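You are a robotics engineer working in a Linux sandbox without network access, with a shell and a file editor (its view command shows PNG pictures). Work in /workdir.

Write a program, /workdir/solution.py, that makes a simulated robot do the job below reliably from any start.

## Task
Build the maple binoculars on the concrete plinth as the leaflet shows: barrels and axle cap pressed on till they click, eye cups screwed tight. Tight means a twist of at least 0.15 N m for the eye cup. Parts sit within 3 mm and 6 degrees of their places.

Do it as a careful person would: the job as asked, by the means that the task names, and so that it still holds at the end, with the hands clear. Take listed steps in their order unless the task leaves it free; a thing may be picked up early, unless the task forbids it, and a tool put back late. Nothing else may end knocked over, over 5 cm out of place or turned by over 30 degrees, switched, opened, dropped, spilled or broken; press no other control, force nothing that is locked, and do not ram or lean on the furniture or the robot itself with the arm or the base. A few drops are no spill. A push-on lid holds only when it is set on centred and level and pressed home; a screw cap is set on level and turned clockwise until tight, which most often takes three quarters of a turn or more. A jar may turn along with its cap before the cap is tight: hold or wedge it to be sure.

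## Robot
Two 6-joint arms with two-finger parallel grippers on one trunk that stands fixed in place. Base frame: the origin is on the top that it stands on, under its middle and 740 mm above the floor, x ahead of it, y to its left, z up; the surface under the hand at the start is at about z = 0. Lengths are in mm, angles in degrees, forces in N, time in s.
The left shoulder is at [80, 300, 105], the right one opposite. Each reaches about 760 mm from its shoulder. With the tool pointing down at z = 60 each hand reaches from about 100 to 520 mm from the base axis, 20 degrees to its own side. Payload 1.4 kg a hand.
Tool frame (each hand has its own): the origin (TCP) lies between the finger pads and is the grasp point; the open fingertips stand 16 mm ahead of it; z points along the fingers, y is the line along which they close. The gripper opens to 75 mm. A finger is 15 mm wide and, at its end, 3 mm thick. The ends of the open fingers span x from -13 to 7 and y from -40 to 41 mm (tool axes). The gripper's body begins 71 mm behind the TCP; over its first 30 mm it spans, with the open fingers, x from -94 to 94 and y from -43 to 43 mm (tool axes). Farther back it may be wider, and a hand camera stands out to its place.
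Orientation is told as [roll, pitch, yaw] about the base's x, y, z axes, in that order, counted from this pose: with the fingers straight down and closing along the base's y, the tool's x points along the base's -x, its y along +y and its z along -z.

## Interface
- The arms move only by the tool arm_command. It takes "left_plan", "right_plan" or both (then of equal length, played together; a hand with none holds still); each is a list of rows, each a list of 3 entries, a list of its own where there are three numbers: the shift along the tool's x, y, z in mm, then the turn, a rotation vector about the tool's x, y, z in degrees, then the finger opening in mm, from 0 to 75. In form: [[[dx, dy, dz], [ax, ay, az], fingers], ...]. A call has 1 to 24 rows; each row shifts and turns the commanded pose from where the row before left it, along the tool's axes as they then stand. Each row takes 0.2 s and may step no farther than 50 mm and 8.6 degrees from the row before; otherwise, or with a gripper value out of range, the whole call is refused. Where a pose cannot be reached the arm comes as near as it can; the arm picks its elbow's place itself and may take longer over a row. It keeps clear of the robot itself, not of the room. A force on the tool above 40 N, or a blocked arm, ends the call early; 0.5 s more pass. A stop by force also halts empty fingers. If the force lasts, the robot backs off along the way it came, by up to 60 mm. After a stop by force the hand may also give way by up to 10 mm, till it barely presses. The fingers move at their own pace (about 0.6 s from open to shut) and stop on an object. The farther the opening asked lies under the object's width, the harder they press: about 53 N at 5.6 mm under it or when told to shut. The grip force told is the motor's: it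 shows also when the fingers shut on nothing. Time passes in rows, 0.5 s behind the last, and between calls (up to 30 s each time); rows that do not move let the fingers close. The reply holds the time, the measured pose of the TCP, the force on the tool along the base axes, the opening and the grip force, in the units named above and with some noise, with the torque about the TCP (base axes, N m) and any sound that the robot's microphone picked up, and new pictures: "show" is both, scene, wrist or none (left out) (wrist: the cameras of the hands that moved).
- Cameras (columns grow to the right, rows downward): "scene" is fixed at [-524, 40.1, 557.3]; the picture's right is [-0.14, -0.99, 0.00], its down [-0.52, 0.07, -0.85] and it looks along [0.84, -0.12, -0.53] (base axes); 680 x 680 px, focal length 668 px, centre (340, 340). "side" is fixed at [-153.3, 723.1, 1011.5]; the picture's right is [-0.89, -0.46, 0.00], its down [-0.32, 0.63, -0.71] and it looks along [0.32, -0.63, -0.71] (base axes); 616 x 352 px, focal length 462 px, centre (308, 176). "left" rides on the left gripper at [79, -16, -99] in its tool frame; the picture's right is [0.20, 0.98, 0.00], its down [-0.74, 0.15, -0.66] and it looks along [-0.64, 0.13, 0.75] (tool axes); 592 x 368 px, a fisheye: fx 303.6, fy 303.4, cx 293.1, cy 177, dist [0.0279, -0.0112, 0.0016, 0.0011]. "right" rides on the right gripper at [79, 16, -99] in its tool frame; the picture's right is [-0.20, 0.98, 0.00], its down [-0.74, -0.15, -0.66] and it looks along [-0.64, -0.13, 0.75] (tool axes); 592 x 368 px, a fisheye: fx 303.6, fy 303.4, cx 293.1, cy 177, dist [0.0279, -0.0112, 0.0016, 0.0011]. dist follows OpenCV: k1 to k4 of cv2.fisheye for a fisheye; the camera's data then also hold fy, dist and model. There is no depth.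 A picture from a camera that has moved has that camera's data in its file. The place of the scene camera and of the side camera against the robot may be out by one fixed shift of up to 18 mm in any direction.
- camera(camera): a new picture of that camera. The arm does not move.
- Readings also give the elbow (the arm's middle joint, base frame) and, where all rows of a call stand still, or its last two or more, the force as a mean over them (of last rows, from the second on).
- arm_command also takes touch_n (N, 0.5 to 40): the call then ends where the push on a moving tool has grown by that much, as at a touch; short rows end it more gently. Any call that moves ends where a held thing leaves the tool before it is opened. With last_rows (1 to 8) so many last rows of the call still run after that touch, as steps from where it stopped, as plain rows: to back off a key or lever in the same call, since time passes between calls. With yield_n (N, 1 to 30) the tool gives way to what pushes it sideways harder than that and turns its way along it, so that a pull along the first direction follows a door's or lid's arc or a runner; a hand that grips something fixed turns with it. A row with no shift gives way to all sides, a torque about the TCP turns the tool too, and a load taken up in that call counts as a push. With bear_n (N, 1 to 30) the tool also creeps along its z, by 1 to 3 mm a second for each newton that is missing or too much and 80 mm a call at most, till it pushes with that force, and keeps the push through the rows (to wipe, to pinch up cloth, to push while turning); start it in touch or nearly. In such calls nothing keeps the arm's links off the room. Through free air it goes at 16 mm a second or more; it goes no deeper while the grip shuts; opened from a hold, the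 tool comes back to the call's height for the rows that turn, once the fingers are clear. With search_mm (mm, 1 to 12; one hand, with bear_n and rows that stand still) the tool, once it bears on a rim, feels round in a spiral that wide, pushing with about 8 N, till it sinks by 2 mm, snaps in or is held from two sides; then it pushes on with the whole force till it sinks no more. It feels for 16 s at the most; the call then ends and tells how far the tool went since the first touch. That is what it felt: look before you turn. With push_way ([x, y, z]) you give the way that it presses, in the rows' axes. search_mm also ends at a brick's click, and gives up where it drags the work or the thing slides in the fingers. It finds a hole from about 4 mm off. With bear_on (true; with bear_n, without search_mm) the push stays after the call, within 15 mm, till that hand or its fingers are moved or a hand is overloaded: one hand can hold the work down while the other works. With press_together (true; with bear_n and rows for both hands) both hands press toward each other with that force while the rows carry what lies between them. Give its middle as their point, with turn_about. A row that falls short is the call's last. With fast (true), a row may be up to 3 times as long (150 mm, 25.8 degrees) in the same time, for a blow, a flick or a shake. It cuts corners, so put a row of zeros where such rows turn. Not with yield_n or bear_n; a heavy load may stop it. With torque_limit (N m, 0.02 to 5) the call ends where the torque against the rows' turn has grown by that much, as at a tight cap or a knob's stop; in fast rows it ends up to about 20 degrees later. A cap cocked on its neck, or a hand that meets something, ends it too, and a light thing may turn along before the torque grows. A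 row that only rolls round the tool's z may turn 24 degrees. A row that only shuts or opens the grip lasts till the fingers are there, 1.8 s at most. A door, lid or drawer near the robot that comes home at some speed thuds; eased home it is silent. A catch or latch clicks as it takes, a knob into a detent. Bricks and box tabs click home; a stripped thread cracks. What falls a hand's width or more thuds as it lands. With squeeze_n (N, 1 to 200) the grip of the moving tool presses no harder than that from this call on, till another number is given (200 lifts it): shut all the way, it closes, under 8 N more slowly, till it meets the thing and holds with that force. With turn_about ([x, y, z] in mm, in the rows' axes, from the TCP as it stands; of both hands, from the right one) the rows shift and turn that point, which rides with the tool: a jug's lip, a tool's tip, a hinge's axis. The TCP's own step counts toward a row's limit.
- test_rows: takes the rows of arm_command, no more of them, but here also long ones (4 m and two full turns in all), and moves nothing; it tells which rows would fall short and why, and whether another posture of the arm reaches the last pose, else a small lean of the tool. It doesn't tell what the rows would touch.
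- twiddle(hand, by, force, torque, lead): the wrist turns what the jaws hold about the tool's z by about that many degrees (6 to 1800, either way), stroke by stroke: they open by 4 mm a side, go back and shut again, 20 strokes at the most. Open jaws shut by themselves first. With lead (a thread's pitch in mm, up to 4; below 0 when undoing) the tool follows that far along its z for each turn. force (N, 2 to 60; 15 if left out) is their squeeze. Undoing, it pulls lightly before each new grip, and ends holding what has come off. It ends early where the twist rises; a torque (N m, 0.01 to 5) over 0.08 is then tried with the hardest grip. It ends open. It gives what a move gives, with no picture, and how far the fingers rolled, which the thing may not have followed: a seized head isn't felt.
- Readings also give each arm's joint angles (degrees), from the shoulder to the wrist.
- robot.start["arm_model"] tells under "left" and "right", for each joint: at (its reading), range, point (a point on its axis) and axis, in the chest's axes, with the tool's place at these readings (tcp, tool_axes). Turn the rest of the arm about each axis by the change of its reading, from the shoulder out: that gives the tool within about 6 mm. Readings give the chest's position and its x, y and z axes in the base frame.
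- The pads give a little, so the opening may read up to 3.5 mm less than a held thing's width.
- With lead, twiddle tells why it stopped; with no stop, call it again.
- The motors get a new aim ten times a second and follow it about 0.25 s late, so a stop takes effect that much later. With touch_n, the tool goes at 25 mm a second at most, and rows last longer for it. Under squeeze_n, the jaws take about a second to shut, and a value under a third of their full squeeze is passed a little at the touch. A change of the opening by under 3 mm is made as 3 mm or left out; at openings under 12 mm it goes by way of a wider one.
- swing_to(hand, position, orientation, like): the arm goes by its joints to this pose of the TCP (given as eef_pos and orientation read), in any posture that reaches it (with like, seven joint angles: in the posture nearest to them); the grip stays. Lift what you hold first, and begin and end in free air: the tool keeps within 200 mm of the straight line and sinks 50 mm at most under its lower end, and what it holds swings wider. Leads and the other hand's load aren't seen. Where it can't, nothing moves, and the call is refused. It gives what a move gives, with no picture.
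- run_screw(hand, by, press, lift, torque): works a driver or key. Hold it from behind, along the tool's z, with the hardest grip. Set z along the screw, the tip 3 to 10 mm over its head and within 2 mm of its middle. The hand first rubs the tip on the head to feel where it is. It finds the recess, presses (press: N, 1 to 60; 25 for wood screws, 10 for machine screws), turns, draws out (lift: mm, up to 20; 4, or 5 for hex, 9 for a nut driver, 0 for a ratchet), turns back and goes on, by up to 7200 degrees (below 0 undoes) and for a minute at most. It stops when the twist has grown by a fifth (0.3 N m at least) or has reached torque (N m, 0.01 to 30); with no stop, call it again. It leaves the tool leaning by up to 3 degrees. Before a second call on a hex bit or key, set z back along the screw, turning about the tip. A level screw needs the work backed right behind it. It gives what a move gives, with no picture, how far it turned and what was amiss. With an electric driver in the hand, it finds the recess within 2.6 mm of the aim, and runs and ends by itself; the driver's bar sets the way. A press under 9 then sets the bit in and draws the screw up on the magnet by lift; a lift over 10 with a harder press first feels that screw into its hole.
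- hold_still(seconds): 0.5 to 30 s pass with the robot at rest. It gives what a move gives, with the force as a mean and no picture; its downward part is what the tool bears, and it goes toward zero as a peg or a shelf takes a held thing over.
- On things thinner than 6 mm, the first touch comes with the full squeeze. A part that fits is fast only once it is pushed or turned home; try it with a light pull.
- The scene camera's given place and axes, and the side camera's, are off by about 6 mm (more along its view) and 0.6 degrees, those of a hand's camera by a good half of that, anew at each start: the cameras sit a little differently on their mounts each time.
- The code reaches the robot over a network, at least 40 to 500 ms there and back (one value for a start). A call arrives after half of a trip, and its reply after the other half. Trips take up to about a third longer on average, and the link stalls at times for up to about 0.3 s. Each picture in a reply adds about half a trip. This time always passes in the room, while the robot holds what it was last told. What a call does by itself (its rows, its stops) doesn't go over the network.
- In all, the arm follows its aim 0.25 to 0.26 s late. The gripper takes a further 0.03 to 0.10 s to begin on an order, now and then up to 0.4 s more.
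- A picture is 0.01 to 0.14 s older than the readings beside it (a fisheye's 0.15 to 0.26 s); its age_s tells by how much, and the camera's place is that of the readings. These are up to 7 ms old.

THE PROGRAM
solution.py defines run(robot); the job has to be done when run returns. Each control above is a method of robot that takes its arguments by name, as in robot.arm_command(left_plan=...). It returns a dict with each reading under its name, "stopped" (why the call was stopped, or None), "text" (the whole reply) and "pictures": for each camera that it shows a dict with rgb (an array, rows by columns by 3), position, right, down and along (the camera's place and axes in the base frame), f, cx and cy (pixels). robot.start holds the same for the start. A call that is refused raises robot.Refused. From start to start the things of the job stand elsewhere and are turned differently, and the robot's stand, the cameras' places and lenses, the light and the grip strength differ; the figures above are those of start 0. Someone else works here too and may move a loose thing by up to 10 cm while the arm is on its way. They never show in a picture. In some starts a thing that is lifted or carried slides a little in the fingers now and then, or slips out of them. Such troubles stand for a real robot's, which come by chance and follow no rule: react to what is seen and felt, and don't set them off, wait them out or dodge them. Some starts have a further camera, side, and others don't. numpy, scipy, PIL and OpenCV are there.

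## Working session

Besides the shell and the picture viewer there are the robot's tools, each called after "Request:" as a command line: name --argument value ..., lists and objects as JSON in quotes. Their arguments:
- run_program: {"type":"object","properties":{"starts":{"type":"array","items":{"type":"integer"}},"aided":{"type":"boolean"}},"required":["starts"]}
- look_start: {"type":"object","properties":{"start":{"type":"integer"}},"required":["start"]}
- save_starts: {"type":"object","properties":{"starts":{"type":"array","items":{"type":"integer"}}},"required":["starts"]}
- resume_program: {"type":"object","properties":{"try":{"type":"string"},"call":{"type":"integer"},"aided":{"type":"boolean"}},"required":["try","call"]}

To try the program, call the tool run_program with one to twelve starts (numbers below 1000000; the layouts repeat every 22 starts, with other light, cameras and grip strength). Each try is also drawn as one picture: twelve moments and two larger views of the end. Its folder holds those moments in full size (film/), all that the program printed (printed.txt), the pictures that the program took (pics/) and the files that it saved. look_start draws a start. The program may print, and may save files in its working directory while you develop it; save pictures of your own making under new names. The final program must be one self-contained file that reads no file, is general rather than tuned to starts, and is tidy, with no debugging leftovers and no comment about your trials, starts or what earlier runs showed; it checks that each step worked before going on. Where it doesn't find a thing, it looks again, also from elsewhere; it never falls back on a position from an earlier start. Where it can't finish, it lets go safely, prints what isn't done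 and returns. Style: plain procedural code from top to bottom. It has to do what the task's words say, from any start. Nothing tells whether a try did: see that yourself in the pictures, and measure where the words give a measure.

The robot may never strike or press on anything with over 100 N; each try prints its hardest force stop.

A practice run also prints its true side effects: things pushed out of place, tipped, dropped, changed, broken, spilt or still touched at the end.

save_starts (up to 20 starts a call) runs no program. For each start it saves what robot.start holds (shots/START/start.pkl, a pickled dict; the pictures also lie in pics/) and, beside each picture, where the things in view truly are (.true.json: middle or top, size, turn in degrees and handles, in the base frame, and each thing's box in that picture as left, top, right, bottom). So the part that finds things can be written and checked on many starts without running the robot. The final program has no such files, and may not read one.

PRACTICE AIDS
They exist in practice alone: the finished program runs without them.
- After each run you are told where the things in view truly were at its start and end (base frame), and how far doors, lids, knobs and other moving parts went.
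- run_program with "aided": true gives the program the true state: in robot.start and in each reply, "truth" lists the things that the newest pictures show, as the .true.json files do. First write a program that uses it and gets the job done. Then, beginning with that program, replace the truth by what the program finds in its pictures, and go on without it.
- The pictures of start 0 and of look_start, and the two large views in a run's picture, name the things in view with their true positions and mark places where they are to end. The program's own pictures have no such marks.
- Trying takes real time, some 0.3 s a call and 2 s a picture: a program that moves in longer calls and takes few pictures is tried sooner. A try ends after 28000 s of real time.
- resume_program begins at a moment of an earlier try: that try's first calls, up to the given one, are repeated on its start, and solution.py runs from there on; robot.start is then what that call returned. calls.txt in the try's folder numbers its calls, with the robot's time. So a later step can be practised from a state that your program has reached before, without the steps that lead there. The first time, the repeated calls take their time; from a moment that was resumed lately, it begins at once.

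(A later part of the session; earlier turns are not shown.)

```bash
cd /workdir; cat src/1_base* src/2_arm*
```

```text
"""Builds the maple binoculars on the concrete plinth, as the leaflet shows.

The hand cameras find the parts by colour and outline. Every picture is matched
against edge models of the parts, and one Kalman filter keeps both the parts'
poses and the errors of the arms' readings. Each part is then gripped, measured
in the hand, lined up over its place, put on, and checked.

Lengths are in mm, angles in degrees, forces in N. A pose is a 4 x 4 matrix.
"""
import itertools
from types import SimpleNamespace as Record

import cv2
import numpy as np
from numpy.linalg import inv, norm
from scipy.linalg import block_diag
from scipy.spatial import ConvexHull

DEG = np.pi / 180
UP = np.array([0.0, 0.0, 1.0])
job = Record()  # all that is known about the robot and the table; filled by begin()


class Trouble(Exception):
    """A step has not worked."""


# ---------------------------------------------------------------- poses

def rotation(vector):
    return cv2.Rodrigues(np.array(vector, float) * DEG)[0]


def rotvec(matrix):
    return cv2.Rodrigues(np.ascontiguousarray(matrix[:3, :3]))[0].ravel() / DEG


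def shift(x=0.0, y=0.0, z=0.0):
    pose = np.eye(4)
    pose[:3, 3] = x, y, z
    return pose


def turn(axis, angle):
    """The pose, or array of poses, turned about axis 0, 1 or 2."""
    angle = np.asarray(angle, float) * DEG
    i, j = (axis + 1) % 3, (axis + 2) % 3
    pose = np.zeros(angle.shape + (4, 4))
    pose[..., axis, axis] = pose[..., 3, 3] = 1
    pose[..., i, i] = pose[..., j, j] = np.cos(angle)
    pose[..., j, i] = np.sin(angle)
    pose[..., i, j] = -np.sin(angle)
    return pose


def apply(pose, points):
    return points @ np.swapaxes(pose[..., :3, :3], -1, -2) + (
        pose[:3, 3] if pose.ndim == 2 else pose[..., None, :3, 3])


def nudge(pose, step):
    """The pose shifted by step[:3] and turned about its own origin by step[3:]."""
    moved = pose.copy()
    moved[:3, 3] += step[:3]
    moved[:3, :3] = rotation(step[3:]) @ pose[:3, :3]
    return moved


def gap(start, end):
    """The step that nudges start into end."""
    return np.r_[end[:3, 3] - start[:3, 3], rotvec(end[:3, :3] @ start[:3, :3].T)]


def lever(offset):
    """Maps a step of a body to the step of its point at this offset."""
    matrix = np.eye(6)
    matrix[:3, 3:] = np.cross(np.eye(3), offset).T * DEG
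    return matrix


def unit(vectors):
    return vectors / (norm(vectors, axis=-1, keepdims=True) + 1e-12)


def wrap(angle, period=360):
    return (angle + period / 2) % period - period / 2


def heading(vector):
    return np.arctan2(vector[1], vector[0]) / DEG


def slant(pose):
    """The angle between the pose's z and the vertical."""
    return np.arccos(np.clip(pose[2, 2], -1, 1)) / DEG


def grid(*axes):
    return np.stack(np.meshgrid(*axes, indexing="ij"), -1).reshape(-1, len(axes)).astype(float)


# ---------------------------------------------------------------- the shapes of the parts

AROUND = turn(2, np.arange(1, 360, 2))[:, :2, 0]
CHAMFER = 0.4


def solid(z0, z1, r0, r1=None, x=(0, 0), y=0, narrow=0.0, holes=(), chamfers=(CHAMFER, CHAMFER)):
    """A layer of a part: all within a radius of a flat core, less round holes (x, radius).

    The radius goes from r0 at the bottom to r1 at the top, and loses narrow per mm of x.
    The outer edges at the bottom and at the top lose the chamfers.
    """
    return Record(z0=z0, z1=z1, r0=r0, r1=r0 if r1 is None else r1, x0=x[0], x1=x[1], y=y,
                  narrow=narrow, holes=holes, chamfers=chamfers)


def side_distance(layer, points):
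    x, y, z = points[..., 0], np.abs(points[..., 1]), points[..., 2]
    core = np.minimum(np.maximum(x - 1.08 * layer.narrow * y, layer.x0), layer.x1)
    radius = layer.r0 - layer.narrow * (core - layer.x0)
    if layer.r1 != layer.r0:
        radius = radius + np.interp(z, [layer.z0, layer.z1], [0, layer.r1 - layer.r0])
    return np.hypot(x - core, np.maximum(y - layer.y, 0)) - radius


def distance_to(layers, points):
    """The signed distance of points from a shape whose holes are filled."""
    nearest = np.full(points.shape[:-1], np.inf)
    for layer in layers:
        side = side_distance(layer, points)
        level = np.maximum(layer.z0 - points[..., 2], points[..., 2] - layer.z1)
        both = np.hypot(np.maximum(side, 0), np.maximum(level, 0))
        nearest = np.minimum(nearest, both + np.minimum(np.maximum(side, level), 0))
    return nearest


def filled(layers, points):
    result = np.zeros(len(points), bool)
    for layer in layers:
        inside = (side_distance(layer, points) < 0) & (points[:, 2] > layer.z0) & (points[:, 2] < layer.z1)
        for x, radius in layer.holes:
            inside &= np.hypot(points[:, 0] - x, points[:, 1]) > radius
        result |= inside
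    return result


def outline(layer, radius):
    """The points of a layer's outline that face the directions AROUND."""
    x = np.where(AROUND[:, 0] > layer.narrow, layer.x1, layer.x0)
    core = np.c_[x, np.sign(AROUND[:, 1]) * layer.y]
    return core + AROUND * (radius - layer.narrow * (x - layer.x0))[:, None]


def spread(loop, z, spacing):
    """Evenly spaced points on a closed line at height z, with their tangents."""
    loop = np.vstack([loop, loop[:1]])
    length = np.r_[0, np.cumsum(norm(np.diff(loop, axis=0), axis=1))]
    count = int(np.clip(length[-1] / spacing, 12, 110))
    at = (np.arange(count) + 0.5) * length[-1] / count
    before, after = (np.c_[np.interp(at + d, length, loop[:, 0]), np.interp(at + d, length, loop[:, 1]),
                           np.full(count, z)] for d in (-0.3, 0.3))
    return (before + after) / 2, unit(after - before) * length[-1] / count


def rims(layers):
    """Points on a shape's edges, tangents as long as their spacing, and for outer corners the faces' normals and chamfer."""
    found = []
    for layer in layers:
        for z, radius, outer in zip((layer.z0, layer.z1), (layer.r0, layer.r1), layer.chamfers):
            for loop, chamfer in [(outline(layer, radius), outer)] + [(AROUND * r + [x, 0], CHAMFER) for x, r in layer.holes]:
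                on, along = spread(loop, z, 2.5)
                faces = np.stack([np.cross(unit(along), UP), np.tile(UP, (len(on), 1))], 1)
                signs = grid((-1, 1), (-1, 1))
                inside = np.array([filled(layers, on - (sign * [0.5, 0.1]) @ faces) for sign in signs]).T
                faces *= (inside @ signs * (inside.sum(1, keepdims=True) == 1))[..., None]
                edge = inside.sum(1) % 2 == 1
                found.append((on[edge], along[edge], faces[edge], np.full((edge.sum(), 1), chamfer)))
    return [np.concatenate(column) for column in zip(*found)]


def packing(layers):
    """Balls that cover a shape's surface, as rows of x, y, z and radius."""
    rows = []
    for layer in layers:
        radius = max(layer.r0, layer.r1)
        spans = ((layer.x0 - radius, layer.x1 + radius), (-layer.y - radius, layer.y + radius), (layer.z0, layer.z1))
        rows.append(grid(*[np.linspace(a + 3, b - 3, int((b - a) / 9) + 2) if b - a > 9 else [(a + b) / 2]
                           for a, b in spans]))
    centres = np.vstack(rows)
    centres = centres[np.abs(distance_to(layers, centres) + 4) < 5]
    return np.c_[centres, np.full(len(centres), 5)]


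def shape(colour, layers, period=0, lying=None):
    """A kind of part. It looks alike every period degrees about its z (0: round).

    lying is its slant and the height of its origin when it rests on its side.
    """
    hulls = [np.vstack([np.c_[outline(layer, r)[::6], np.full(30, z)]
                        for z, r in ((layer.z0, layer.r0), (layer.z1, layer.r1))]) for layer in layers]
    skin = np.vstack(hulls)
    middle = (skin.min(0) + skin.max(0)) / 2
    return Record(colour=colour, layers=layers, period=period, lying=lying, height=layers[-1].z1,
                  rims=rims(layers), hulls=hulls, body=[hull for hull, layer in zip(hulls, layers) if layer.r0 + layer.y > 5],
                  balls=packing(layers), skin=skin, middle=middle, size=norm(skin - middle, axis=1).max())


def ring(colour, radius, height):
    return shape(colour, [solid(0, height, radius, holes=[(0, 4.4)])], lying=(90, radius))


BARREL_X, PIN_X = 52, 32  # from the middle of the plinth to a barrel and to an eyepiece pin
SHAPES = {
    "plinth": shape("concrete", [
        solid(0, 22, 4.2, x=(-90.8, 90.8), y=40.8, chamfers=(0.1, 0)),
        solid(22, 32, 4.2, x=(-90.8, 90.8), y=40.8, holes=[(-BARREL_X, 28.5), (BARREL_X, 28.5)])], period=180),
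    "lens hood": shape("walnut", [
        solid(0, 25.7, 27.9, holes=[(0, 18)]), solid(25.7, 32.9, 23.4, holes=[(0, 21.2)], chamfers=(0, 0.2))], lying=(90, 28)),
    "lens": shape("blue", [solid(0, 15, 20.5, chamfers=(1, 1.3))], lying=(90, 20.5)),
    "barrel": shape("maple", [
        solid(0, 15.2, 27.9, 28, holes=[(0, 24.6)], chamfers=(0.2, 0)), solid(15.2, 19.4, 28, 28.1),
        solid(19.4, 52, 28.1, 21.8, chamfers=(0, 0.7)), solid(52, 75, 8, chamfers=(0, 1.3))], lying=(100.6, 31.1)),
    "bridge": shape("walnut", [
        solid(0, 10, 20.7, x=(-BARREL_X, BARREL_X), holes=[(-BARREL_X, 8.6), (BARREL_X, 8.6)], chamfers=(0.4, 0.6)),
        solid(10, 19, 3.9, x=(-30, -30), chamfers=(0, 1.2)), solid(10, 19, 3.9, x=(30, 30), chamfers=(0, 1.2)),
        solid(10, 74, 3.75, chamfers=(0, 1.2))], period=180),
    "prism housing": shape("maple", [
        solid(0, 31.8, 23.8, x=(0, 20), narrow=0.37, chamfers=(0.1, 0.5)),
        solid(31.8, 78, 3.75, x=(20, 20), chamfers=(0, 1.5))], period=360),
    "yoke": shape("walnut", [
        solid(0, 11, 14.8, x=(-PIN_X, PIN_X), holes=[(-PIN_X, 4.6), (0, 4.6), (PIN_X, 4.6)], chamfers=(0.4, 0.6))], period=180),
    "focus ring": ring("walnut", 13.1, 13),
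    "dioptre ring": ring("red", 13.1, 12),
    "axle cap": shape("brass", [solid(0, 10.3, 7.8), solid(10.3, 14.3, 7.8, 4.8)], lying=(90, 8)),
    "long eyepiece": ring("maple", 11.95, 25.9),
    "short eyepiece": ring("maple", 11.95, 13.8),
    "eye cup": shape("black", [
        solid(0, 10, 13.2, holes=[(0, 4.35)]), solid(10, 17.8, 12.8, 15.6, holes=[(0, 9)])], lying=(82, 13)),
}
PAIRED = ("lens hood", "lens", "barrel", "prism housing", "eye cup")


# ---------------------------------------------------------------- the arms

JOINT_AXES = (2, 1, 1, 1, 0, 2)
LINKS = [shift(), shift(20, 0, 105.1), shift(0, 0, 264), shift(-60, 0, 245.05), shift(0, 0, 74), shift()]
TOOL = shift(44, 0, 166.3)
DOWN = turn(1, 180)
LOWEST = np.array([-148, -88, 26, -88, -88, -118])  # a straighter elbow than this cannot be steered
HIGHEST = np.array([148, 118, 175, 88, 88, 118])

STIFFNESS = np.array([1.4, 1.4, 1.4, 0.175, 0.175, 0.175])  # N m for each degree that a joint trails its command
GIVE = np.array([0.35, 0.05, 0.04, 0.07, 0.11, 0.1])  # and how far the link then trails its reading

# What lies between an arm's readings and its true pose: where its base stands, the joints' zeros,
# their sag under load, a rest that is new in each picture, and how the camera sits on its mount.
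ERRORS = 30
BASE, ZERO, FLEX, JITTER, MOUNT = (slice(i, i + 6) for i in range(0, ERRORS, 6))
ERROR_MEAN = np.r_[np.zeros(12), 0, 0.05, 0, 0.57, 1.0, 0, np.zeros(12)]
ERROR_SPREAD = np.array([6, 6, 6, 0.5, 0.5, 0.01,
                         1, 1, 1.5, 2.5, 2.5, 2.5,
                         0.01, 0.06, 0.1, 0.3, 0.5, 0.01,
                         0.06, 0.04, 0.05, 0.1, 0.1, 0.1,
                         2, 2, 2, 0.35, 0.35, 0.35])


def chain(base, joints):
    """The poses of the six links and of the tool, for one posture or an array of them."""
    poses = []
    for j, (link, axis) in enumerate(zip(LINKS, JOINT_AXES)):
        base = base @ link @ turn(axis, joints[..., j])
        poses.append(base)
    return np.stack(poses + [base @ TOOL], -3)


def solve(base, tool):
    """The joint angles for a tool pose, or for an array of them; NaN where the arm is too short."""
    wrist = inv(base) @ tool @ inv(TOOL)
    x, y, z = (wrist[..., i, 3] for i in range(3))
    swivel = np.arctan2(y, x) / DEG
    hand = turn(2, -swivel) @ wrist
    pitch = np.arctan2(hand[..., 0, 2], hand[..., 2, 2]) % (2 * np.pi)
    out = np.hypot(x, y) - 20 - 74 * np.sin(pitch)
    up = z - 105.1 - 74 * np.cos(pitch)
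    upper, fore = 264, np.hypot(60, 245.05)
    cosine = (out ** 2 + up ** 2 - upper ** 2 - fore ** 2) / (2 * upper * fore)
    bend = np.arccos(np.where(np.abs(cosine) <= 1, cosine, np.nan))
    shoulder = np.arctan2(out, up) - np.arctan2(fore * np.sin(bend), upper + fore * cosine)
    elbow = bend + np.arctan2(60, 245.05)
    return np.stack([swivel * DEG, shoulder, elbow, pitch - shoulder - elbow,
                     np.arcsin(-np.clip(hand[..., 1, 2], -1, 1)),
                     np.arctan2(hand[..., 1, 0], hand[..., 1, 1])], -1) / DEG


def joint_axes(poses):
    return np.stack([poses[..., j, :3, axis] for j, axis in enumerate(JOINT_AXES)], -2)


def jacobian(poses, point):
    """How a point on the hand shifts and turns for a degree of each joint."""
    axes = joint_axes(poses)
    return np.vstack([np.cross(axes, point - poses[:6, :3, 3]).T * DEG, axes.T])


def loads(joints):
    """The torque of the arm's weight on each joint, in N m."""
    poses = chain(np.eye(4), joints)
    at = poses[..., :6, :3, 3]
    hand = (poses[..., 5, :, :] @ [8, 0, 70, 1])[..., None, :3]
    centres = np.concatenate([(at[..., :4, :] + at[..., 1:5, :]) / 2, at[..., 4:5, :], hand], -2)
    weights = 9.81 * np.array([0, 1.2, 1.0, 0.4, 0.4, 0.6])[:, None]
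    carried = np.triu(np.ones((6, 6)))
    moments = carried @ (centres * weights) - at * (carried @ weights)
    return (np.cross(moments, -UP) * joint_axes(poses)).sum(-1) / 1000


def true_base(arm):
    return nudge(arm.base, arm.error[BASE])


def joint_error(arm, read):
    return arm.error[ZERO] + arm.error[FLEX] * loads(read) + arm.error[JITTER]


def posture(arm):
    """The joint angles as they truly stand."""
    return arm.read + joint_error(arm, arm.read)


def tool_pose(arm, joints=None):
    return chain(true_base(arm), posture(arm) if joints is None else joints)[..., 6, :, :]


def mount(arm):
    return nudge(arm.mount, arm.error[MOUNT])


def slack(arm, joints):
    """How far the postures are from the nearest joint limit."""
    read = joints - arm.error[ZERO]
    return np.nan_to_num(np.minimum(read - LOWEST, HIGHEST - read).min(-1), nan=-99)


def pointing(yaw, tilt):
    """The tool with level closing line, its fingers leaning by tilt towards the heading yaw."""
    return turn(2, yaw) @ turn(1, -np.asarray(tilt)) @ DOWN


# ---------------------------------------------------------------- the shape of the hand

# Cuts through a finger: z, x of its back, and its inner and outer face counted from the half opening.
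FINGER = np.array([(16, -5.5, 0, 2.7), (-10.8, -29, 1.2, 7.6), (-33, -48, 2.1, 16.7), (-58, -80, 3, 27)])
FINGER_FRONT = 7


def convex(corners):
    return Record(corners=corners, faces=np.unique(ConvexHull(corners).equations.round(4), axis=0))


def finger_piece(cuts, side):
    return convex(np.vstack([grid([back, FINGER_FRONT], [side * inner, side * outer], [z])
                             for z, back, inner, outer in cuts]))


FINGER_PIECES = [(side, finger_piece(cuts, side)) for side in (-1, 1) for cuts in (FINGER[:2], FINGER[1:])]
HAND_PIECES = FINGER_PIECES + [(0, convex(grid([-10, 14], [-66, 66], [-100, -58])))]


def balls_along(start, end, radius, side=0, spacing=None):
    """Rows of x, y, z, radius, and the side of the finger that they move with."""
    count = int(np.ceil(norm(np.subtract(end, start)) / (spacing or radius))) + 1
    return np.c_[np.linspace(start, end, count), np.tile([radius, side], (count, 1))]


def finger_balls(side):
    rows = []
    for z in (14.6, 11, 6, 0, -7, -15, -25, -36, -48, -58):
        back, inner, outer = (np.interp(-z, -FINGER[:, 0], FINGER[:, i]) for i in (1, 2, 3))
        radius, y = (outer - inner) / 2, side * (outer + inner) / 2
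        rows.append(balls_along((back + radius, y, z), (FINGER_FRONT - radius, y, z), radius, side, 2 * radius + 1.5))
    return np.vstack(rows)


def hand_balls(camera):
    body = [balls_along((x, -42, -80), (x, 42, -80), 24, spacing=28) for x in (-72, -40, -8)]
    return np.vstack([finger_balls(-1), finger_balls(1)] + body + [
        balls_along((-44, 0, -120), (-44, 0, -166), 42), balls_along(camera, camera, 22),
        balls_along((0, camera[1], -130), (60, camera[1], -112), 14, spacing=20)])


LINK_BALLS = {1: balls_along((0, 0, 70), (0, 0, 230), 40),
              2: np.vstack([balls_along((0, 0, 0), (-55, 0, 25), 60), balls_along((-60, 0, 65), (-60, 0, 245), 40)]),
              3: np.vstack([balls_along((0, 0, 37), (0, 0, 74), 40), balls_along((-35, 0, 74), (-60, 0, 74), 38)])}
```

```bash
cd /workdir; cat src/5_move*
```

```text
# ---------------------------------------------------------------- keeping clear

BOARD_WIDTH, BOARD_LENGTH, BOARD_LEAN = 422, 303, 30
BOARD = shape("grey", [solid(0, BOARD_LENGTH + 4, 1, x=(0, 30), y=BOARD_WIDTH / 2)])
STAND = shape("grey", [solid(0, 60, 1, x=(40, 192), y=BOARD_WIDTH / 2), solid(60, 200, 1, x=(120, 192), y=BOARD_WIDTH / 2)])
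POST = shape("grey", [solid(0, 40, 54), solid(40, 90, 44)])
POLE = shape("grey", [solid(0, 600, 30)])
ARM_BASE = shape("grey", [solid(0, 6, 5, x=(-45, 45), y=100), solid(6, 150, 50)])
KEEP_OUT = [solid(0, 60, 47, y=72), solid(60, 80, 36, y=72)]  # round an arm's base; the robot goes no nearer
OWN_CIRCLE = 300  # no wall stands this near to an arm's base
TALLEST_PART = 78
ROOM = 14  # kept round the hand and what it carries on their way


def fixture(form, pose):
    return Record(form=form, pose=pose, holder=None, built=True)


def held_by(arm):
    return next((part for part in job.parts if part.holder is arm), None)


def arm_balls(arm, joints, opening, laden=True):
    """Centres, radii, and the number of those that go with the hand, for an array of postures."""
    poses = chain(true_base(arm), joints)
    hand = arm.balls[:, :4] + np.outer(arm.balls[:, 4], [0, opening / 2, 0, 0])
    part = held_by(arm)
    if part and laden:
        hand = np.vstack([hand, np.c_[apply(mount(arm) @ part.pose, part.form.balls[:, :3]), part.form.balls[:, 3]]])
    groups = [(6, hand)] + list(LINK_BALLS.items())
    return (np.concatenate([apply(poses[:, link], balls[:, :3]) for link, balls in groups], 1),
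            np.concatenate([balls[:, 3] for _, balls in groups]), len(hand))


def clearance(arm, joints, opening, ignore=(), laden=True):
    """For each posture, the least room between the arm and all else; 40 stands for plenty."""
    centres, radii, in_hand = arm_balls(arm, joints, opening, laden)
    room = np.minimum(centres[..., 2] - radii + np.where(radii < 6, 8, 0), 40)
    to_wall = (job.walls[:, 2] - centres[..., :2] @ job.walls[:, :2].T).min(-1)
    room = np.minimum(room, np.maximum(to_wall, OWN_CIRCLE - norm(centres[..., :2] - arm.base[:2, 3], axis=-1)) - radii)
    own = centres[:, :in_hand, None] - centres[:, None, in_hand:in_hand + len(LINK_BALLS[1]):2]
    room[:, :in_hand] = np.minimum(room[:, :in_hand], norm(own, axis=-1).min(-1) - radii[:in_hand] - 45)
    as_read = arm_balls(arm, joints - arm.error[ZERO], opening, False)
    bare = as_read[0][:, :as_read[2]] - arm.error[:3]
    allowed = np.minimum(distance_to(KEEP_OUT, bare - arm.base[:3, 3]), distance_to(POST.layers, bare) - 8)
    room[:, :as_read[2]] = np.minimum(room[:, :as_read[2]], allowed - radii[:as_read[2]])
    squares = (centres ** 2).sum(-1)
    for thing in job.parts + job.fixtures + job.leaflet + job.planned:
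        if thing.holder or any(thing is other for other in ignore):
            continue
        middle = apply(thing.pose, thing.form.middle)
        near = squares - 2 * centres @ middle + middle @ middle < (thing.form.size + radii + 30) ** 2
        if thing.form is ARM_BASE and norm(thing.pose[:3, 3] - arm.base[:3, 3]) < 1:
            near[:, in_hand:] = False
        if near.any():
            distance = distance_to(thing.form.layers, apply(inv(thing.pose), centres[near]))
            radius = radii[np.nonzero(near)[1]]
            room[near] = np.minimum(room[near], distance - radius - (0 if thing.built else np.minimum(radius / 2, 5)))
    other = other_arm(arm)
    far, far_radii, _ = arm_balls(other, other.rest[None], 75, False)
    far, far_radii, big = far[0, far_radii > 3], far_radii[far_radii > 3], radii > 3
    apart = np.sqrt(np.abs(squares[:, big, None] - 2 * centres[:, big] @ far.T + (far ** 2).sum(1))) - far_radii
    room[:, big] = np.minimum(room[:, big], apart.min(-1) - radii[big] - 40)
    return room.min(1)


def lowest(arm, joints):
    """For each posture, the height of the lowest point of the hand and what it carries."""
    centres, radii, in_hand = arm_balls(arm, joints, 75)
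    return (centres[:, :in_hand, 2] - radii[:in_hand]).min(1)


def other_arm(arm):
    return next(other for other in job.arms.values() if other is not arm)


STRIDE = np.array([3.5, 3.5, 3.5, 6, 6, 7.5])  # degrees of each joint for a row


def between(start, end, pace=1.0):
    """The postures from start (left out) to end, at most pace strides apart."""
    count = int(np.abs((end - start) / STRIDE).max() / pace) + 1
    return np.linspace(start, end, count + 1)[1:]


def route(arm, start, goal, opening):
    """Postures that lead from start to goal without touching anything, above the loose parts where the ends allow."""
    at_ends = clearance(arm, np.array([start, goal]), opening)
    floor = min(TALLEST_PART + 5, lowest(arm, np.array([start, goal])).min() - 5)

    def clear(a, b):
        for pace in (2, 0.35):
            path = between(a, b, pace)
            off_ends = [np.abs((path - end) / STRIDE).max(1) for end in (start, goal)]
            need = np.min([np.full(len(path), ROOM)] + [room - 2 + off for room, off in zip(at_ends, off_ends)], 0)
            if lowest(arm, path).min() < floor or (clearance(arm, path, opening) < need).any():
                return False
        return True

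    if clear(start, goal):
        return [goal]
    leaving, arriving = [], []
    for scatter in (1, 2, 4, 7):
        share = job.random.uniform(-0.1, 1.1, (150, 1)).clip(0, 1)
        stops = start + share * (goal - start) + scatter * (
            job.random.normal(size=(150, 6)) * [3, 5, 5, 6, 5, 8] + [0, -5, 0, 0, 0, 0])
        stops = stops[(slack(arm, stops) > 4) & (lowest(arm, stops) > floor)]
        stops = stops[clearance(arm, stops, opening) > ROOM + 5] if len(stops) else stops
        for stop in sorted(stops, key=lambda s: norm((s - start) / STRIDE) + norm((s - goal) / STRIDE))[:25]:
            from_start, to_goal = clear(start, stop), clear(stop, goal)
            if from_start and to_goal:
                return [stop, goal]
            leaving += [stop] * from_start
            arriving += [stop] * to_goal
        pairs = sorted(itertools.product(leaving, arriving), key=lambda pair: norm((pair[0] - pair[1]) / STRIDE))
        for first, second in pairs[:25]:
            if clear(first, second):
                return [first, second, goal]
    raise Trouble(f"the {arm.name} arm finds no free way")


# ---------------------------------------------------------------- moving

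# A joint with friction trails its command by LAG when it goes down (first row) or up, and cannot be led
# by less than a few tenths of a degree. A short pulse beyond KICK moves it by smaller steps.
LAG = np.array([[-0.6, -0.6, -0.6, -1.35, -1.15, -0.9], [0.6, 0.4, 0.4, 1.3, 1.15, 0.9]])
KICK = np.array([0.85, 0.85, 0.85, 1.6, 1.6, 1.1])
DRAG = np.array([0, 0.14, 0.14, 0, 0, 0])  # added to both for each N m of load
KICK_YIELD = 0.45  # degrees of movement for each degree of pulse
JOINTS = np.arange(6)


def take_readings(reply):
    """Follows the joint readings, less the give of the links. Pictures set them more finely."""
    for arm in job.arms.values():
        angles = np.delete(reply[arm.name + "_joint angles"], 2) - [0, 0, 0, 0, 90, 0]
        angles[[0, 4, 5]] *= -np.sign(arm.base[1, 3])
        arm.strain = np.zeros(6) if arm.aim is None else arm.aim - angles
        arm.read = arm.read + (angles - GIVE * arm.strain) - arm.told
        arm.told, arm.width = angles - GIVE * arm.strain, reply[arm.name + "_gripper_width"]
    return reply


def anchor(arm):
    """Rows count from the commanded pose, which is unknown after a stop: this sets it where the arm stands."""
    pose = chain(arm.base, arm.read)[6]
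    level = pose @ DOWN
    angles = [np.arctan2(level[2, 1], level[2, 2]), -np.arcsin(level[2, 0]), np.arctan2(level[1, 0], level[0, 0])]
    arm.aim = arm.read.copy()
    take_readings(job.robot.swing_to(hand=arm.name, position=pose[:3, 3].tolist(),
                                     orientation=(np.array(angles) / DEG).tolist()))


def command(arm, aims, **options):
    """Plays commanded joint angles as rows. Gives the reply; where it ended early, arm.aim is None."""
    if arm.aim is None:
        anchor(arm)
    aims = list(np.clip(aims, LOWEST + 0.2, HIGHEST - 0.2))
    poses = [chain(arm.base, arm.aim)[6]]
    for start, end in zip([arm.aim] + aims, aims):
        step = gap(poses[-1], chain(arm.base, end)[6])
        count = int(max(norm(step[:3]) / 44, norm(step[3:]) / 8)) + 1
        poses += list(chain(arm.base, np.linspace(start, end, count + 1)[1:])[:, 6])
    steps = [inv(a) @ b for a, b in zip(poses, poses[1:])]
    rows = [[step[:3, 3].tolist(), rotvec(step).tolist(), arm.opening] for step in steps]
    arm.aim = aims[-1]
    for first in range(0, len(rows), 24):
        reply = job.robot.arm_command(**{arm.name + "_plan": rows[first:first + 24]}, **options)
        if reply["stopped"] or any("out of reach" in key for key in reply):
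            arm.aim = None
            break
    return take_readings(reply)


def rest_aim(arm, joints):
    """The command under which the joints stand unstrained in this true posture."""
    return joints - joint_error(arm, joints - arm.error[ZERO]) + arm.lag.mean(0)


def friction(arm, joints):
    """How far a command has to lead each joint to keep it moving."""
    return np.ptp(arm.lag, axis=0) / 2 + DRAG * np.abs(loads(joints))


def leading(arm, path):
    """The commands that lead the joints through true postures, and the way that each joint went last."""
    before, way, aims = posture(arm), np.zeros(6), []
    for point in path:
        moving = np.abs(point - before) > 0.02
        way, before = np.where(moving, np.sign(point - before), way), np.where(moving, point, before)
        aims.append(rest_aim(arm, before) + way * friction(arm, before))
    return aims, way


def drive(arm, path, **options):
    """Moves through true postures and eases off at the end."""
    aims, way = leading(arm, path)
    command(arm, aims + aims[-1:] * 2 + [rest_aim(arm, path[-1])], **options)
    return way


def free_move(arm, path):
    """A move that meets nothing, and so shows how far the joints lag."""
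    way = drive(arm, path)
    if arm.aim is None:
        raise Trouble(f"the {arm.name} arm was stopped on its way")
    arm.lag[(way > 0).astype(int), JOINTS] += 0.3 * np.abs(way) * np.clip(path[-1] - posture(arm), -0.5, 0.5)


def travel(arm, goal):
    path, start = [], posture(arm)
    for stop in route(arm, start, goal, max(arm.width, 0 if held_by(arm) else arm.opening)):
        ease = np.linspace(0, 1, int(1.3 * len(between(start, stop))) + 2)[1:, None]
        path += list(start + (stop - start) * (1 - np.cos(np.pi * ease)) / 2)
        start = stop
    free_move(arm, path)


def glide(arm, joints, point, goal, pace):
    """Postures, pace mm apart, that take a point of the hand (a pose in the tool's axes) straight to a goal.

    Where a joint is at its limit, the hand leans instead.
    """
    base, weights, path = true_base(arm), np.array([1, 1, 1, 0.7, 0.7, 0.7]), []
    low, high = LOWEST + 1.7 + arm.error[ZERO], HIGHEST - 1.7 + arm.error[ZERO]
    start = chain(base, joints)[6] @ point
    step = gap(start, goal)
    for share in np.linspace(0, 1, int(max(norm(step[:3]), 2 * norm(step[3:])) / pace) + 2)[1:]:
        for _ in range(4):
            poses = chain(base, joints)
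            now = poses[6] @ point
            miss = gap(now, nudge(start, share * step)) * weights
            rates = jacobian(poses, now[:3, 3]) * weights[:, None]
            for _ in range(2):
                change = np.linalg.solve(rates.T @ rates + 0.05 * np.eye(6), rates.T @ miss)
                rates = rates * ~(((joints >= high) & (change > 0)) | ((joints <= low) & (change < 0)))
            joints = np.clip(joints + np.clip(change, -5, 5), low, high)
        path.append(joints)


def inch(arm, change):
    """A small step of some joints."""
    read, start, way = arm.read, posture(arm), np.sign(change)
    end = rest_aim(arm, start + change)
    if np.abs(change).max() > 0.8:
        drive(arm, [start + change * (np.abs(change) > 0.4)])
        return
    rows = (way > 0).astype(int), JOINTS
    pulse = way * (arm.kick[rows] + DRAG * np.abs(loads(start))) + change / KICK_YIELD
    command(arm, [rest_aim(arm, start) + pulse, end, end])
    arm.read = np.where((way == 0) & (np.abs(arm.read - read) < 0.15), read, arm.read)
    short = np.clip(way * (start + change - posture(arm)), -0.3, 0.3)
    arm.kick[rows] = np.clip(arm.kick[rows] + 0.5 * short / KICK_YIELD, KICK - 0.7, KICK + 0.9)


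JOINT_SETS = grid(*[(0, 1)] * 6)[1:]


def amend(arm, now, goal, weights):
    """Inches a pose that goes with the hand towards its goal, by the set of joints that promises most."""
    miss = weights @ gap(now, goal)
    rates = weights @ jacobian(chain(true_base(arm), posture(arm)), now[:3, 3])
    used = rates * JOINT_SETS[:, None]
    changes = np.linalg.solve(used.transpose(0, 2, 1) @ used + 0.1 * np.eye(6), (miss @ used)[..., None])[..., 0]
    scatter = (0.06 * JOINT_SETS + 0.2 * np.minimum(np.abs(changes), 0.6)) * norm(rates, axis=0)
    beyond = slack(arm, posture(arm) + changes) < min(1.7, slack(arm, posture(arm)) - 0.01)
    caution = 1 if norm(miss) < 2.5 else 0.3
    inch(arm, changes[np.argmin(norm(miss - changes @ rates.T, axis=1) ** 2 + caution * norm(scatter, axis=1) ** 2 + 100 * beyond)])


def settle(arm, point, goal, weights, tries=6):
    """Inches a point of the hand (a pose in the tool's axes) to its goal. Gives the weighted miss that is left."""
    for attempt in range(tries + 1):
        now = tool_pose(arm) @ point
        miss = norm(weights @ gap(now, goal))
        if miss < 1 or attempt == tries:
            return miss
        amend(arm, now, goal, weights)


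def set_fingers(arm, opening, squeeze=200):
    arm.opening = float(np.clip(opening, 0, 75))
    return command(arm, [rest_aim(arm, posture(arm))], squeeze_n=squeeze)


def look(arm):
    """Takes a picture with the hand's camera and learns all that it shows."""
    view = new_view(job.robot.camera(camera=arm.name)["pictures"][arm.name], arm.name)
    arm.read = view.read
    absorb(view)
    if lacking():
        discover(view)
    return view
```

```bash
cd /workdir; cat src/7_hand* src/9_run*
```

```text
# ---------------------------------------------------------------- ways to hold a part

PINCH = shift(0.7, 0, 10)  # the point between the pads that is put on a part's axis
ALL_ROUND = np.arange(0, 360, 15)
TILTS = (-42, -36, -30, -24, -12, 0, 10, 17, 25, 35, 44, 49)


def site(width, tips, x=0, yaws=ALL_ROUND, cost=0):
    """A place to grip an upright part: its width there, the fingertips' height, and the ways the hand may face."""
    return Record(width=width, tips=tips, x=x, yaws=yaws, cost=cost)


SITES = {
    "lens hood": [site(56, 13)],
    "lens": [site(41, 6.5)],
    "barrel": [site(15.8, 55)],
    "bridge": [site(42, 2, yaws=(0, 180)), site(6.6, 35, cost=4)],
    "prism housing": [site(48, 10, yaws=(0, 180)), site(6.6, 38, x=20, cost=4)],
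    "yoke": [site(30.2, 2, x=x, yaws=(0, 180), cost=abs(x) / 8) for x in (0, -14, 14, -29, 29)],
    "focus ring": [site(26.4, 2.5)],
    "dioptre ring": [site(26.4, 2.5)],
    "axle cap": [site(16.2, 3)],
    "long eyepiece": [site(24.2, 8)],
    "short eyepiece": [site(24.2, 3)],
    "eye cup": [site(31, 8)],
}


def lies(pose):
    return slant(pose) > 45


def lying_pose(form, x, y, yaw):
    return shift(x, y, form.lying[1]) @ turn(2, yaw) @ turn(1, form.lying[0])


def site_tools(place, yaws, tilts):
    """Tool poses, in the part's axes, with the lowest corner of the fingertips at the site's height."""
    tools = shift(place.x) @ pointing(yaws, tilts) @ inv(PINCH)
    tools[..., 2, 3] += place.tips + 6 * np.cos(tilts * DEG) + 6.3 * np.abs(np.sin(tilts * DEG))
    return tools


def grips(part, pose):
    """The ways to grip a part that rests at this pose, in groups of one width: tool poses in the part's axes."""
    if lies(pose):
        rolls, yaws, tilts = grid((-30, -15, 0, 15, 30), (0, 180), np.arange(-40, 56, 6)).T
        z = 16 if part.name == "barrel" else part.form.height / 2
        level = inv(pose) @ shift(*apply(pose, z * UP)) @ turn(2, heading(pose[:, 2]))
        width = -2 * side_distance(next(layer for layer in part.form.layers if layer.z1 > z), z * UP)
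        return [Record(tools=turn(2, rolls) @ level @ pointing(yaws, tilts) @ inv(PINCH), width=width,
                       tilts=tilts, cost=(rolls / 20) ** 2)]
    groups = []
    for place in SITES[part.name]:
        yaws, tilts = grid(place.yaws, TILTS).T
        groups.append(Record(tools=site_tools(place, yaws, tilts), width=place.width, tilts=tilts,
                             cost=place.cost + ((tilts - 10) / 20) ** 2))
    return groups


def wide(width):
    return min(width + 18, 75)


def away(tools):
    """The direction in which the hand comes and goes."""
    return unit(UP - tools[..., :3, 2])


def hand_cost(arm, tools, opening, rise=0, ignore=()):
    """How awkward it is for the hand to stand at these poses, to leave them, and to come down on them by rise.

    At the top of the rise it may lean by a few degrees.
    """
    poses = np.stack([tools] * 4)
    poses[1:, :, 2, 3] += np.array([3, 3, 3 + rise])[:, None]
    poses[2, :, :3, 3] += 20 * away(tools)
    joints = solve(true_base(arm), poses)
    margins, room = slack(arm, joints), np.zeros(len(tools))
    margin = (margins + np.array([0, 0, 4, 4])[:, None]).min(0)
    for stage in joints[1:4 if rise else 3]:
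        fine = np.flatnonzero((margin > 2) & (room >= 0))
        if len(fine):
            clear = clearance(arm, stage[fine], opening, ignore, laden=False)
            room[fine] = np.where(clear < 3, -1, np.maximum(room[fine], 20 / np.maximum(clear, 3)))
    return np.where((margin > 2) & (room >= 0), room + 25 / np.maximum(margin, 2), np.inf)


def holds(part, pose, ignore=()):
    """The grips by which the arms can take a part from this pose, each with its cost."""
    found = []
    for arm, group in itertools.product(job.arms.values(), grips(part, pose)):
        tools = pose @ group.tools
        cost = group.cost + hand_cost(arm, tools, wide(group.width), ignore=[part, *ignore])
        for tool in job.failed_grips:
            cost += 8 * np.exp(-norm((tools - tool)[:, :3] * [2, 2, 2, 0.03], axis=(1, 2)))
        order = [i for i in np.argsort(cost) if np.isfinite(cost[i])]
        if not part.form.period and not lies(pose):
            order = list({group.tilts[i]: i for i in order[::-1]}.values())
        if order:
            found.append(Record(arm=arm, tools=group.tools[order], cost=cost[order], width=group.width))
    return found


def cheapest(options):
    return min((option for option in options if option), key=lambda option: option.cost, default=None)


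def best_grip(part, ways, goals, rise=0, ignore=()):
    """Of these ways to take a part, the easiest that also takes it to one of the goals; or None."""
    options = []
    for way in ways:
        tools = (goals[:, None] @ way.tools).reshape(-1, 4, 4)
        cost = hand_cost(way.arm, tools, way.width + 10, rise, [part, *ignore]).reshape(len(goals), -1) + way.cost
        cost += np.array([(slant(goal) / 15) ** 2 * (not lies(goal)) for goal in goals])[:, None]
        goal, tool = np.unravel_index(cost.argmin(), cost.shape)
        if np.isfinite(cost.min()):
            options.append(Record(part=part, arm=way.arm, tool=way.tools[tool], width=way.width, goal=goals[goal],
                                  cost=cost.min() + (way.arm is not job.working)))
    return cheapest(options)


# ---------------------------------------------------------------- taking and leaving

def in_hand(part):
    """A held part's pose in the tool's axes."""
    return mount(part.holder) @ part.pose


def lead_point(arm):
    """The point of the hand that matters: the held part's origin, or the pinch of the fingers."""
    return in_hand(held_by(arm)) if held_by(arm) else PINCH


def straight(arm, goal, pace=4):
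    """The postures that take the hand's lead point straight to a pose."""
    return glide(arm, posture(arm), lead_point(arm), goal, pace)


def way_off(arm, joints, ignore=()):
    """Postures that lead from these joints into free air, or as far as there is room."""
    tool = tool_pose(arm, joints)
    direction = UP if held_by(arm) else away(tool)
    path = glide(arm, joints, lead_point(arm), shift(*120 * direction) @ tool @ lead_point(arm), 10.1)
    room = clearance(arm, np.vstack([joints, path]), arm.opening, ignore, laden=False)
    free = (clearance(arm, path, arm.opening) > ROOM + 6) & (lowest(arm, path) > TALLEST_PART + 10)
    cramped = room[2:] < min(room[:2].min() - 1, 8)
    return path[:np.argmax(np.r_[free[:-1] | cramped, True]) + 1]


def way_to(arm, goal, ignore=()):
    """Postures that take the hand's lead point from free air to just short of a pose."""
    joints = solve(true_base(arm), goal @ inv(lead_point(arm)))
    if slack(arm, joints) < -8:
        raise Trouble(f"the {arm.name} arm does not reach")
    return way_off(arm, glide(arm, joints, lead_point(arm), goal, 10)[-1], ignore)[::-1]


def leave(arm):
    """Takes the hand from where it has worked into free air."""
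    free_move(arm, way_off(arm, posture(arm)))


def sight(arm, part, within_mm=12):
    """Looks at a part, which has to be where it is thought to be."""
    before = part.pose
    job.last_place = before[:3, 3]
    view = look(arm)
    if not known(part) or part.number not in view.seen and colour_share(view, part, seen_pose(view, part), "table") > 0.15:
        forget(part)
        raise Trouble(f"the {part.name} is not where it was")
    if norm(gap(before, part.pose)[:3]) > within_mm:
        raise Trouble(f"the {part.name} has moved")


def weighing(axes, tolerances):
    """Weights for a miss, from tolerances along and about these axes."""
    return block_diag(axes[:3, :3].T, axes[:3, :3].T) / np.array(tolerances, float)[:, None]


def surround(grip):
    """Brings the open fingers round a part."""
    arm, part = grip.arm, grip.part
    tool = part.pose @ grip.tool
    drive(arm, straight(arm, shift(z=1.5) @ tool @ PINCH))
    if settle(arm, PINCH, tool @ PINCH, weighing(turn(2, heading(tool[:, 1])), [1.5, 1.2, 0.9, 1.5, 1.2, 2])) > 3:
        raise Trouble(f"the hand does not get round the {part.name}")


def pick(grip):
    """Grips a part, measures how it sits in the hand, and lifts it."""
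    arm, part = grip.arm, grip.part
    job.failed_grips.append(part.pose @ grip.tool)
    take_over(arm)
    arm.opening = wide(grip.width)
    travel(arm, way_to(arm, part.pose @ grip.tool @ PINCH, [part])[0])
    sight(arm, part)
    free_move(arm, way_to(arm, part.pose @ grip.tool @ PINCH, [part]))
    sight(arm, part)
    surround(grip)
    set_fingers(arm, 0)
    if not grip.width - 5 < arm.width < grip.width + 2:
        add_doubt(part, [5, 5, 0, 0, 0, 10])
        set_fingers(arm, wide(grip.width))
        raise Trouble(f"the grip on the {part.name} has failed")
    job.failed_grips.pop()
    arm.opening = max(grip.width - 10, 0)
    tool = tool_pose(arm)
    part.pose = shift(*tool[:2, 1] * (tool[:3, 1] @ (tool - part.pose @ grip.tool)[:3, 3])) @ part.pose
    add_doubt(part, [1, 1, 0.1, 0.7, 0.7, 3])
    view = look(arm)
    by_state = seen_by_state(view, part)
    doubt = by_state @ job.doubt @ by_state.T
    part.pose, part.holder, part.width, part.planned = seen_pose(view, part), arm, arm.width, grip.goal @ grip.tool
    set_doubt(part.slot, np.zeros(6))
    job.doubt[part.slot, part.slot] = doubt
    leave(arm)


def check_hold(arm):
    """Looks, and makes sure that the part is still in the hand."""
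    part = held_by(arm)
    if arm.width < part.width - 3:
        job.dropped.add(part.name)
        job.last_place = world_pose(part)[:3, 3]
        forget(part)
        raise Trouble(f"the {part.name} has slipped out")
    return look(arm)


def let_go(arm, pose, spreads):
    """Opens the hand. The part is expected to come to rest at this pose."""
    part = held_by(arm)
    part.pose, part.holder = pose, None
    reset_doubt(part, spreads)
    set_fingers(arm, part.width + 12)


def touch_down(part, pose):
    """The pose lowered or raised till the part touches the table."""
    return shift(z=-apply(pose, part.form.skin)[:, 2].min()) @ pose


def put_down(arm):
    """Sets the held part on the table as planned. A part that leans a little rights itself."""
    part = held_by(arm)

    def lowered():
        return touch_down(part, part.planned @ in_hand(part))

    travel(arm, way_to(arm, lowered())[0])
    check_hold(arm)
    free_move(arm, way_to(arm, lowered()))
    check_hold(arm)
    for _ in range(3):
        height = apply(world_pose(part), part.form.skin)[:, 2].min()
        if height > 0.7:
            drive(arm, straight(arm, shift(z=-height - 2) @ world_pose(part)))
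    pose = world_pose(part)
    if lies(pose):
        rest = lying_pose(part.form, *pose[:2, 3], heading(pose[:, 2]))
    else:
        rest = shift(*pose[:2, 3]) @ turn(2, heading(pose[:, 0]))
    scatter = 3 + abs(slant(pose) - slant(rest)) / 3
    let_go(arm, rest, [scatter, scatter, 0.15, 0.15, 0.15, scatter])
    leave(arm)
    sight(arm, part, 30)


# ---------------------------------------------------------------- the job

MOST_PARTS = 20


def begin(robot):
    start = robot.start
    vars(job).clear()
    vars(job).update(robot=robot, arms={}, parts=[], leaflet=[], planned=[], dropped=set(), table_colour={}, working=None,
                     walls=np.array([[1.0, 0, -2000]]), surveyed=False, steps=[], failed_grips=[], last_place=None,
                     doubt=np.zeros((2 * ERRORS + 6 * MOST_PARTS,) * 2), random=np.random.default_rng(0))
    job.fixtures = [fixture(POST, shift()), fixture(POLE, shift(z=55) @ turn(1, -19))]
    for i, (name, y) in enumerate((("right", -300), ("left", 300))):
        model = start["arm_model"][name]
        left, _, right = np.linalg.svd(np.array(model["tool_axes"]).T)
        tool = shift(*model["tcp"]) @ shift(z=105.1)
        tool[:3, :3] = left @ right
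        camera = inv(tool) @ picture_pose(start["pictures"][name])
        arm = Record(name=name, base=shift(60, y), mount=camera, balls=hand_balls(camera[:3, 3]),
                     slot=slice(ERRORS * i, ERRORS * (i + 1)), error=ERROR_MEAN.copy(), lag=LAG.copy(),
                     kick=np.array([KICK, KICK]), aim=None, read=np.zeros(6), told=np.zeros(6), opening=75.0)
        set_doubt(arm.slot, ERROR_SPREAD)
        job.arms[name] = arm
        job.fixtures.append(fixture(ARM_BASE, arm.base))
    take_readings(start)
    for arm in job.arms.values():
        arm.view = new_view(start["pictures"][arm.name], arm.name)


def loose(step):
    return [part for part in named(step.name) if not part.built]


def awkward():
    """The first step whose part cannot be taken straight to its seat, with that part; or None."""
    taken = []
    for step in job.steps:
        parts = [part for part in loose(step) if all(part is not other for other in taken)]
        grip = cheapest(grip_for(step, part, part.pose) for part in parts)
        if not grip:
            return step, parts[0]
        taken.append(grip.part)


def prepare():
    """Stands a barrel up or moves an awkward part, before the work is tall. Tells whether all is ready."""
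    found = awkward()
    if found:
        move_nearer(*found)
    return not found


def carry_out(step):
    """Does the next thing towards a step. Tells whether the step is done."""
    if not step.part:
        grip = cheapest(grip_for(step, part, part.pose) for part in loose(step))
        if not grip:
            move_nearer(step, loose(step)[0])
            return False
        pick(grip)
        put_on(grip.arm, step)
    if step.name in SCREWED:
        screw_tight(step.part)
    step.done = True
    return True


def free_hand():
    """Takes the working hand clear and puts down what it holds."""
    arm = job.working
    if arm:
        leave(arm)
        if held_by(arm):
            check_hold(arm)
            set_aside(arm)


def persist(action, *arguments):
    """Repeats an action till it is done, and sets things straight after each trouble."""
    troubles, upset = 0, False
    for _ in range(30):
        try:
            if upset:
                free_hand()
            upset = False
            if lacking():
                search([], job.last_place)
            if action(*arguments):
                return
        except (Trouble, job.robot.Refused) as trouble:
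            print(f"Trying again: {trouble}.")
            troubles, upset = troubles + 1, True
            if troubles == 7:
                break
    raise Trouble("too many tries have failed")


def run(robot):
    begin(robot)
    try:
        survey()
        job.steps = leaflet_steps(named("plinth")[0])
        persist(prepare)
        for step in job.steps:
            persist(carry_out, step)
    except (Trouble, robot.Refused) as trouble:
        print(f"Stopping: {trouble}.")
```

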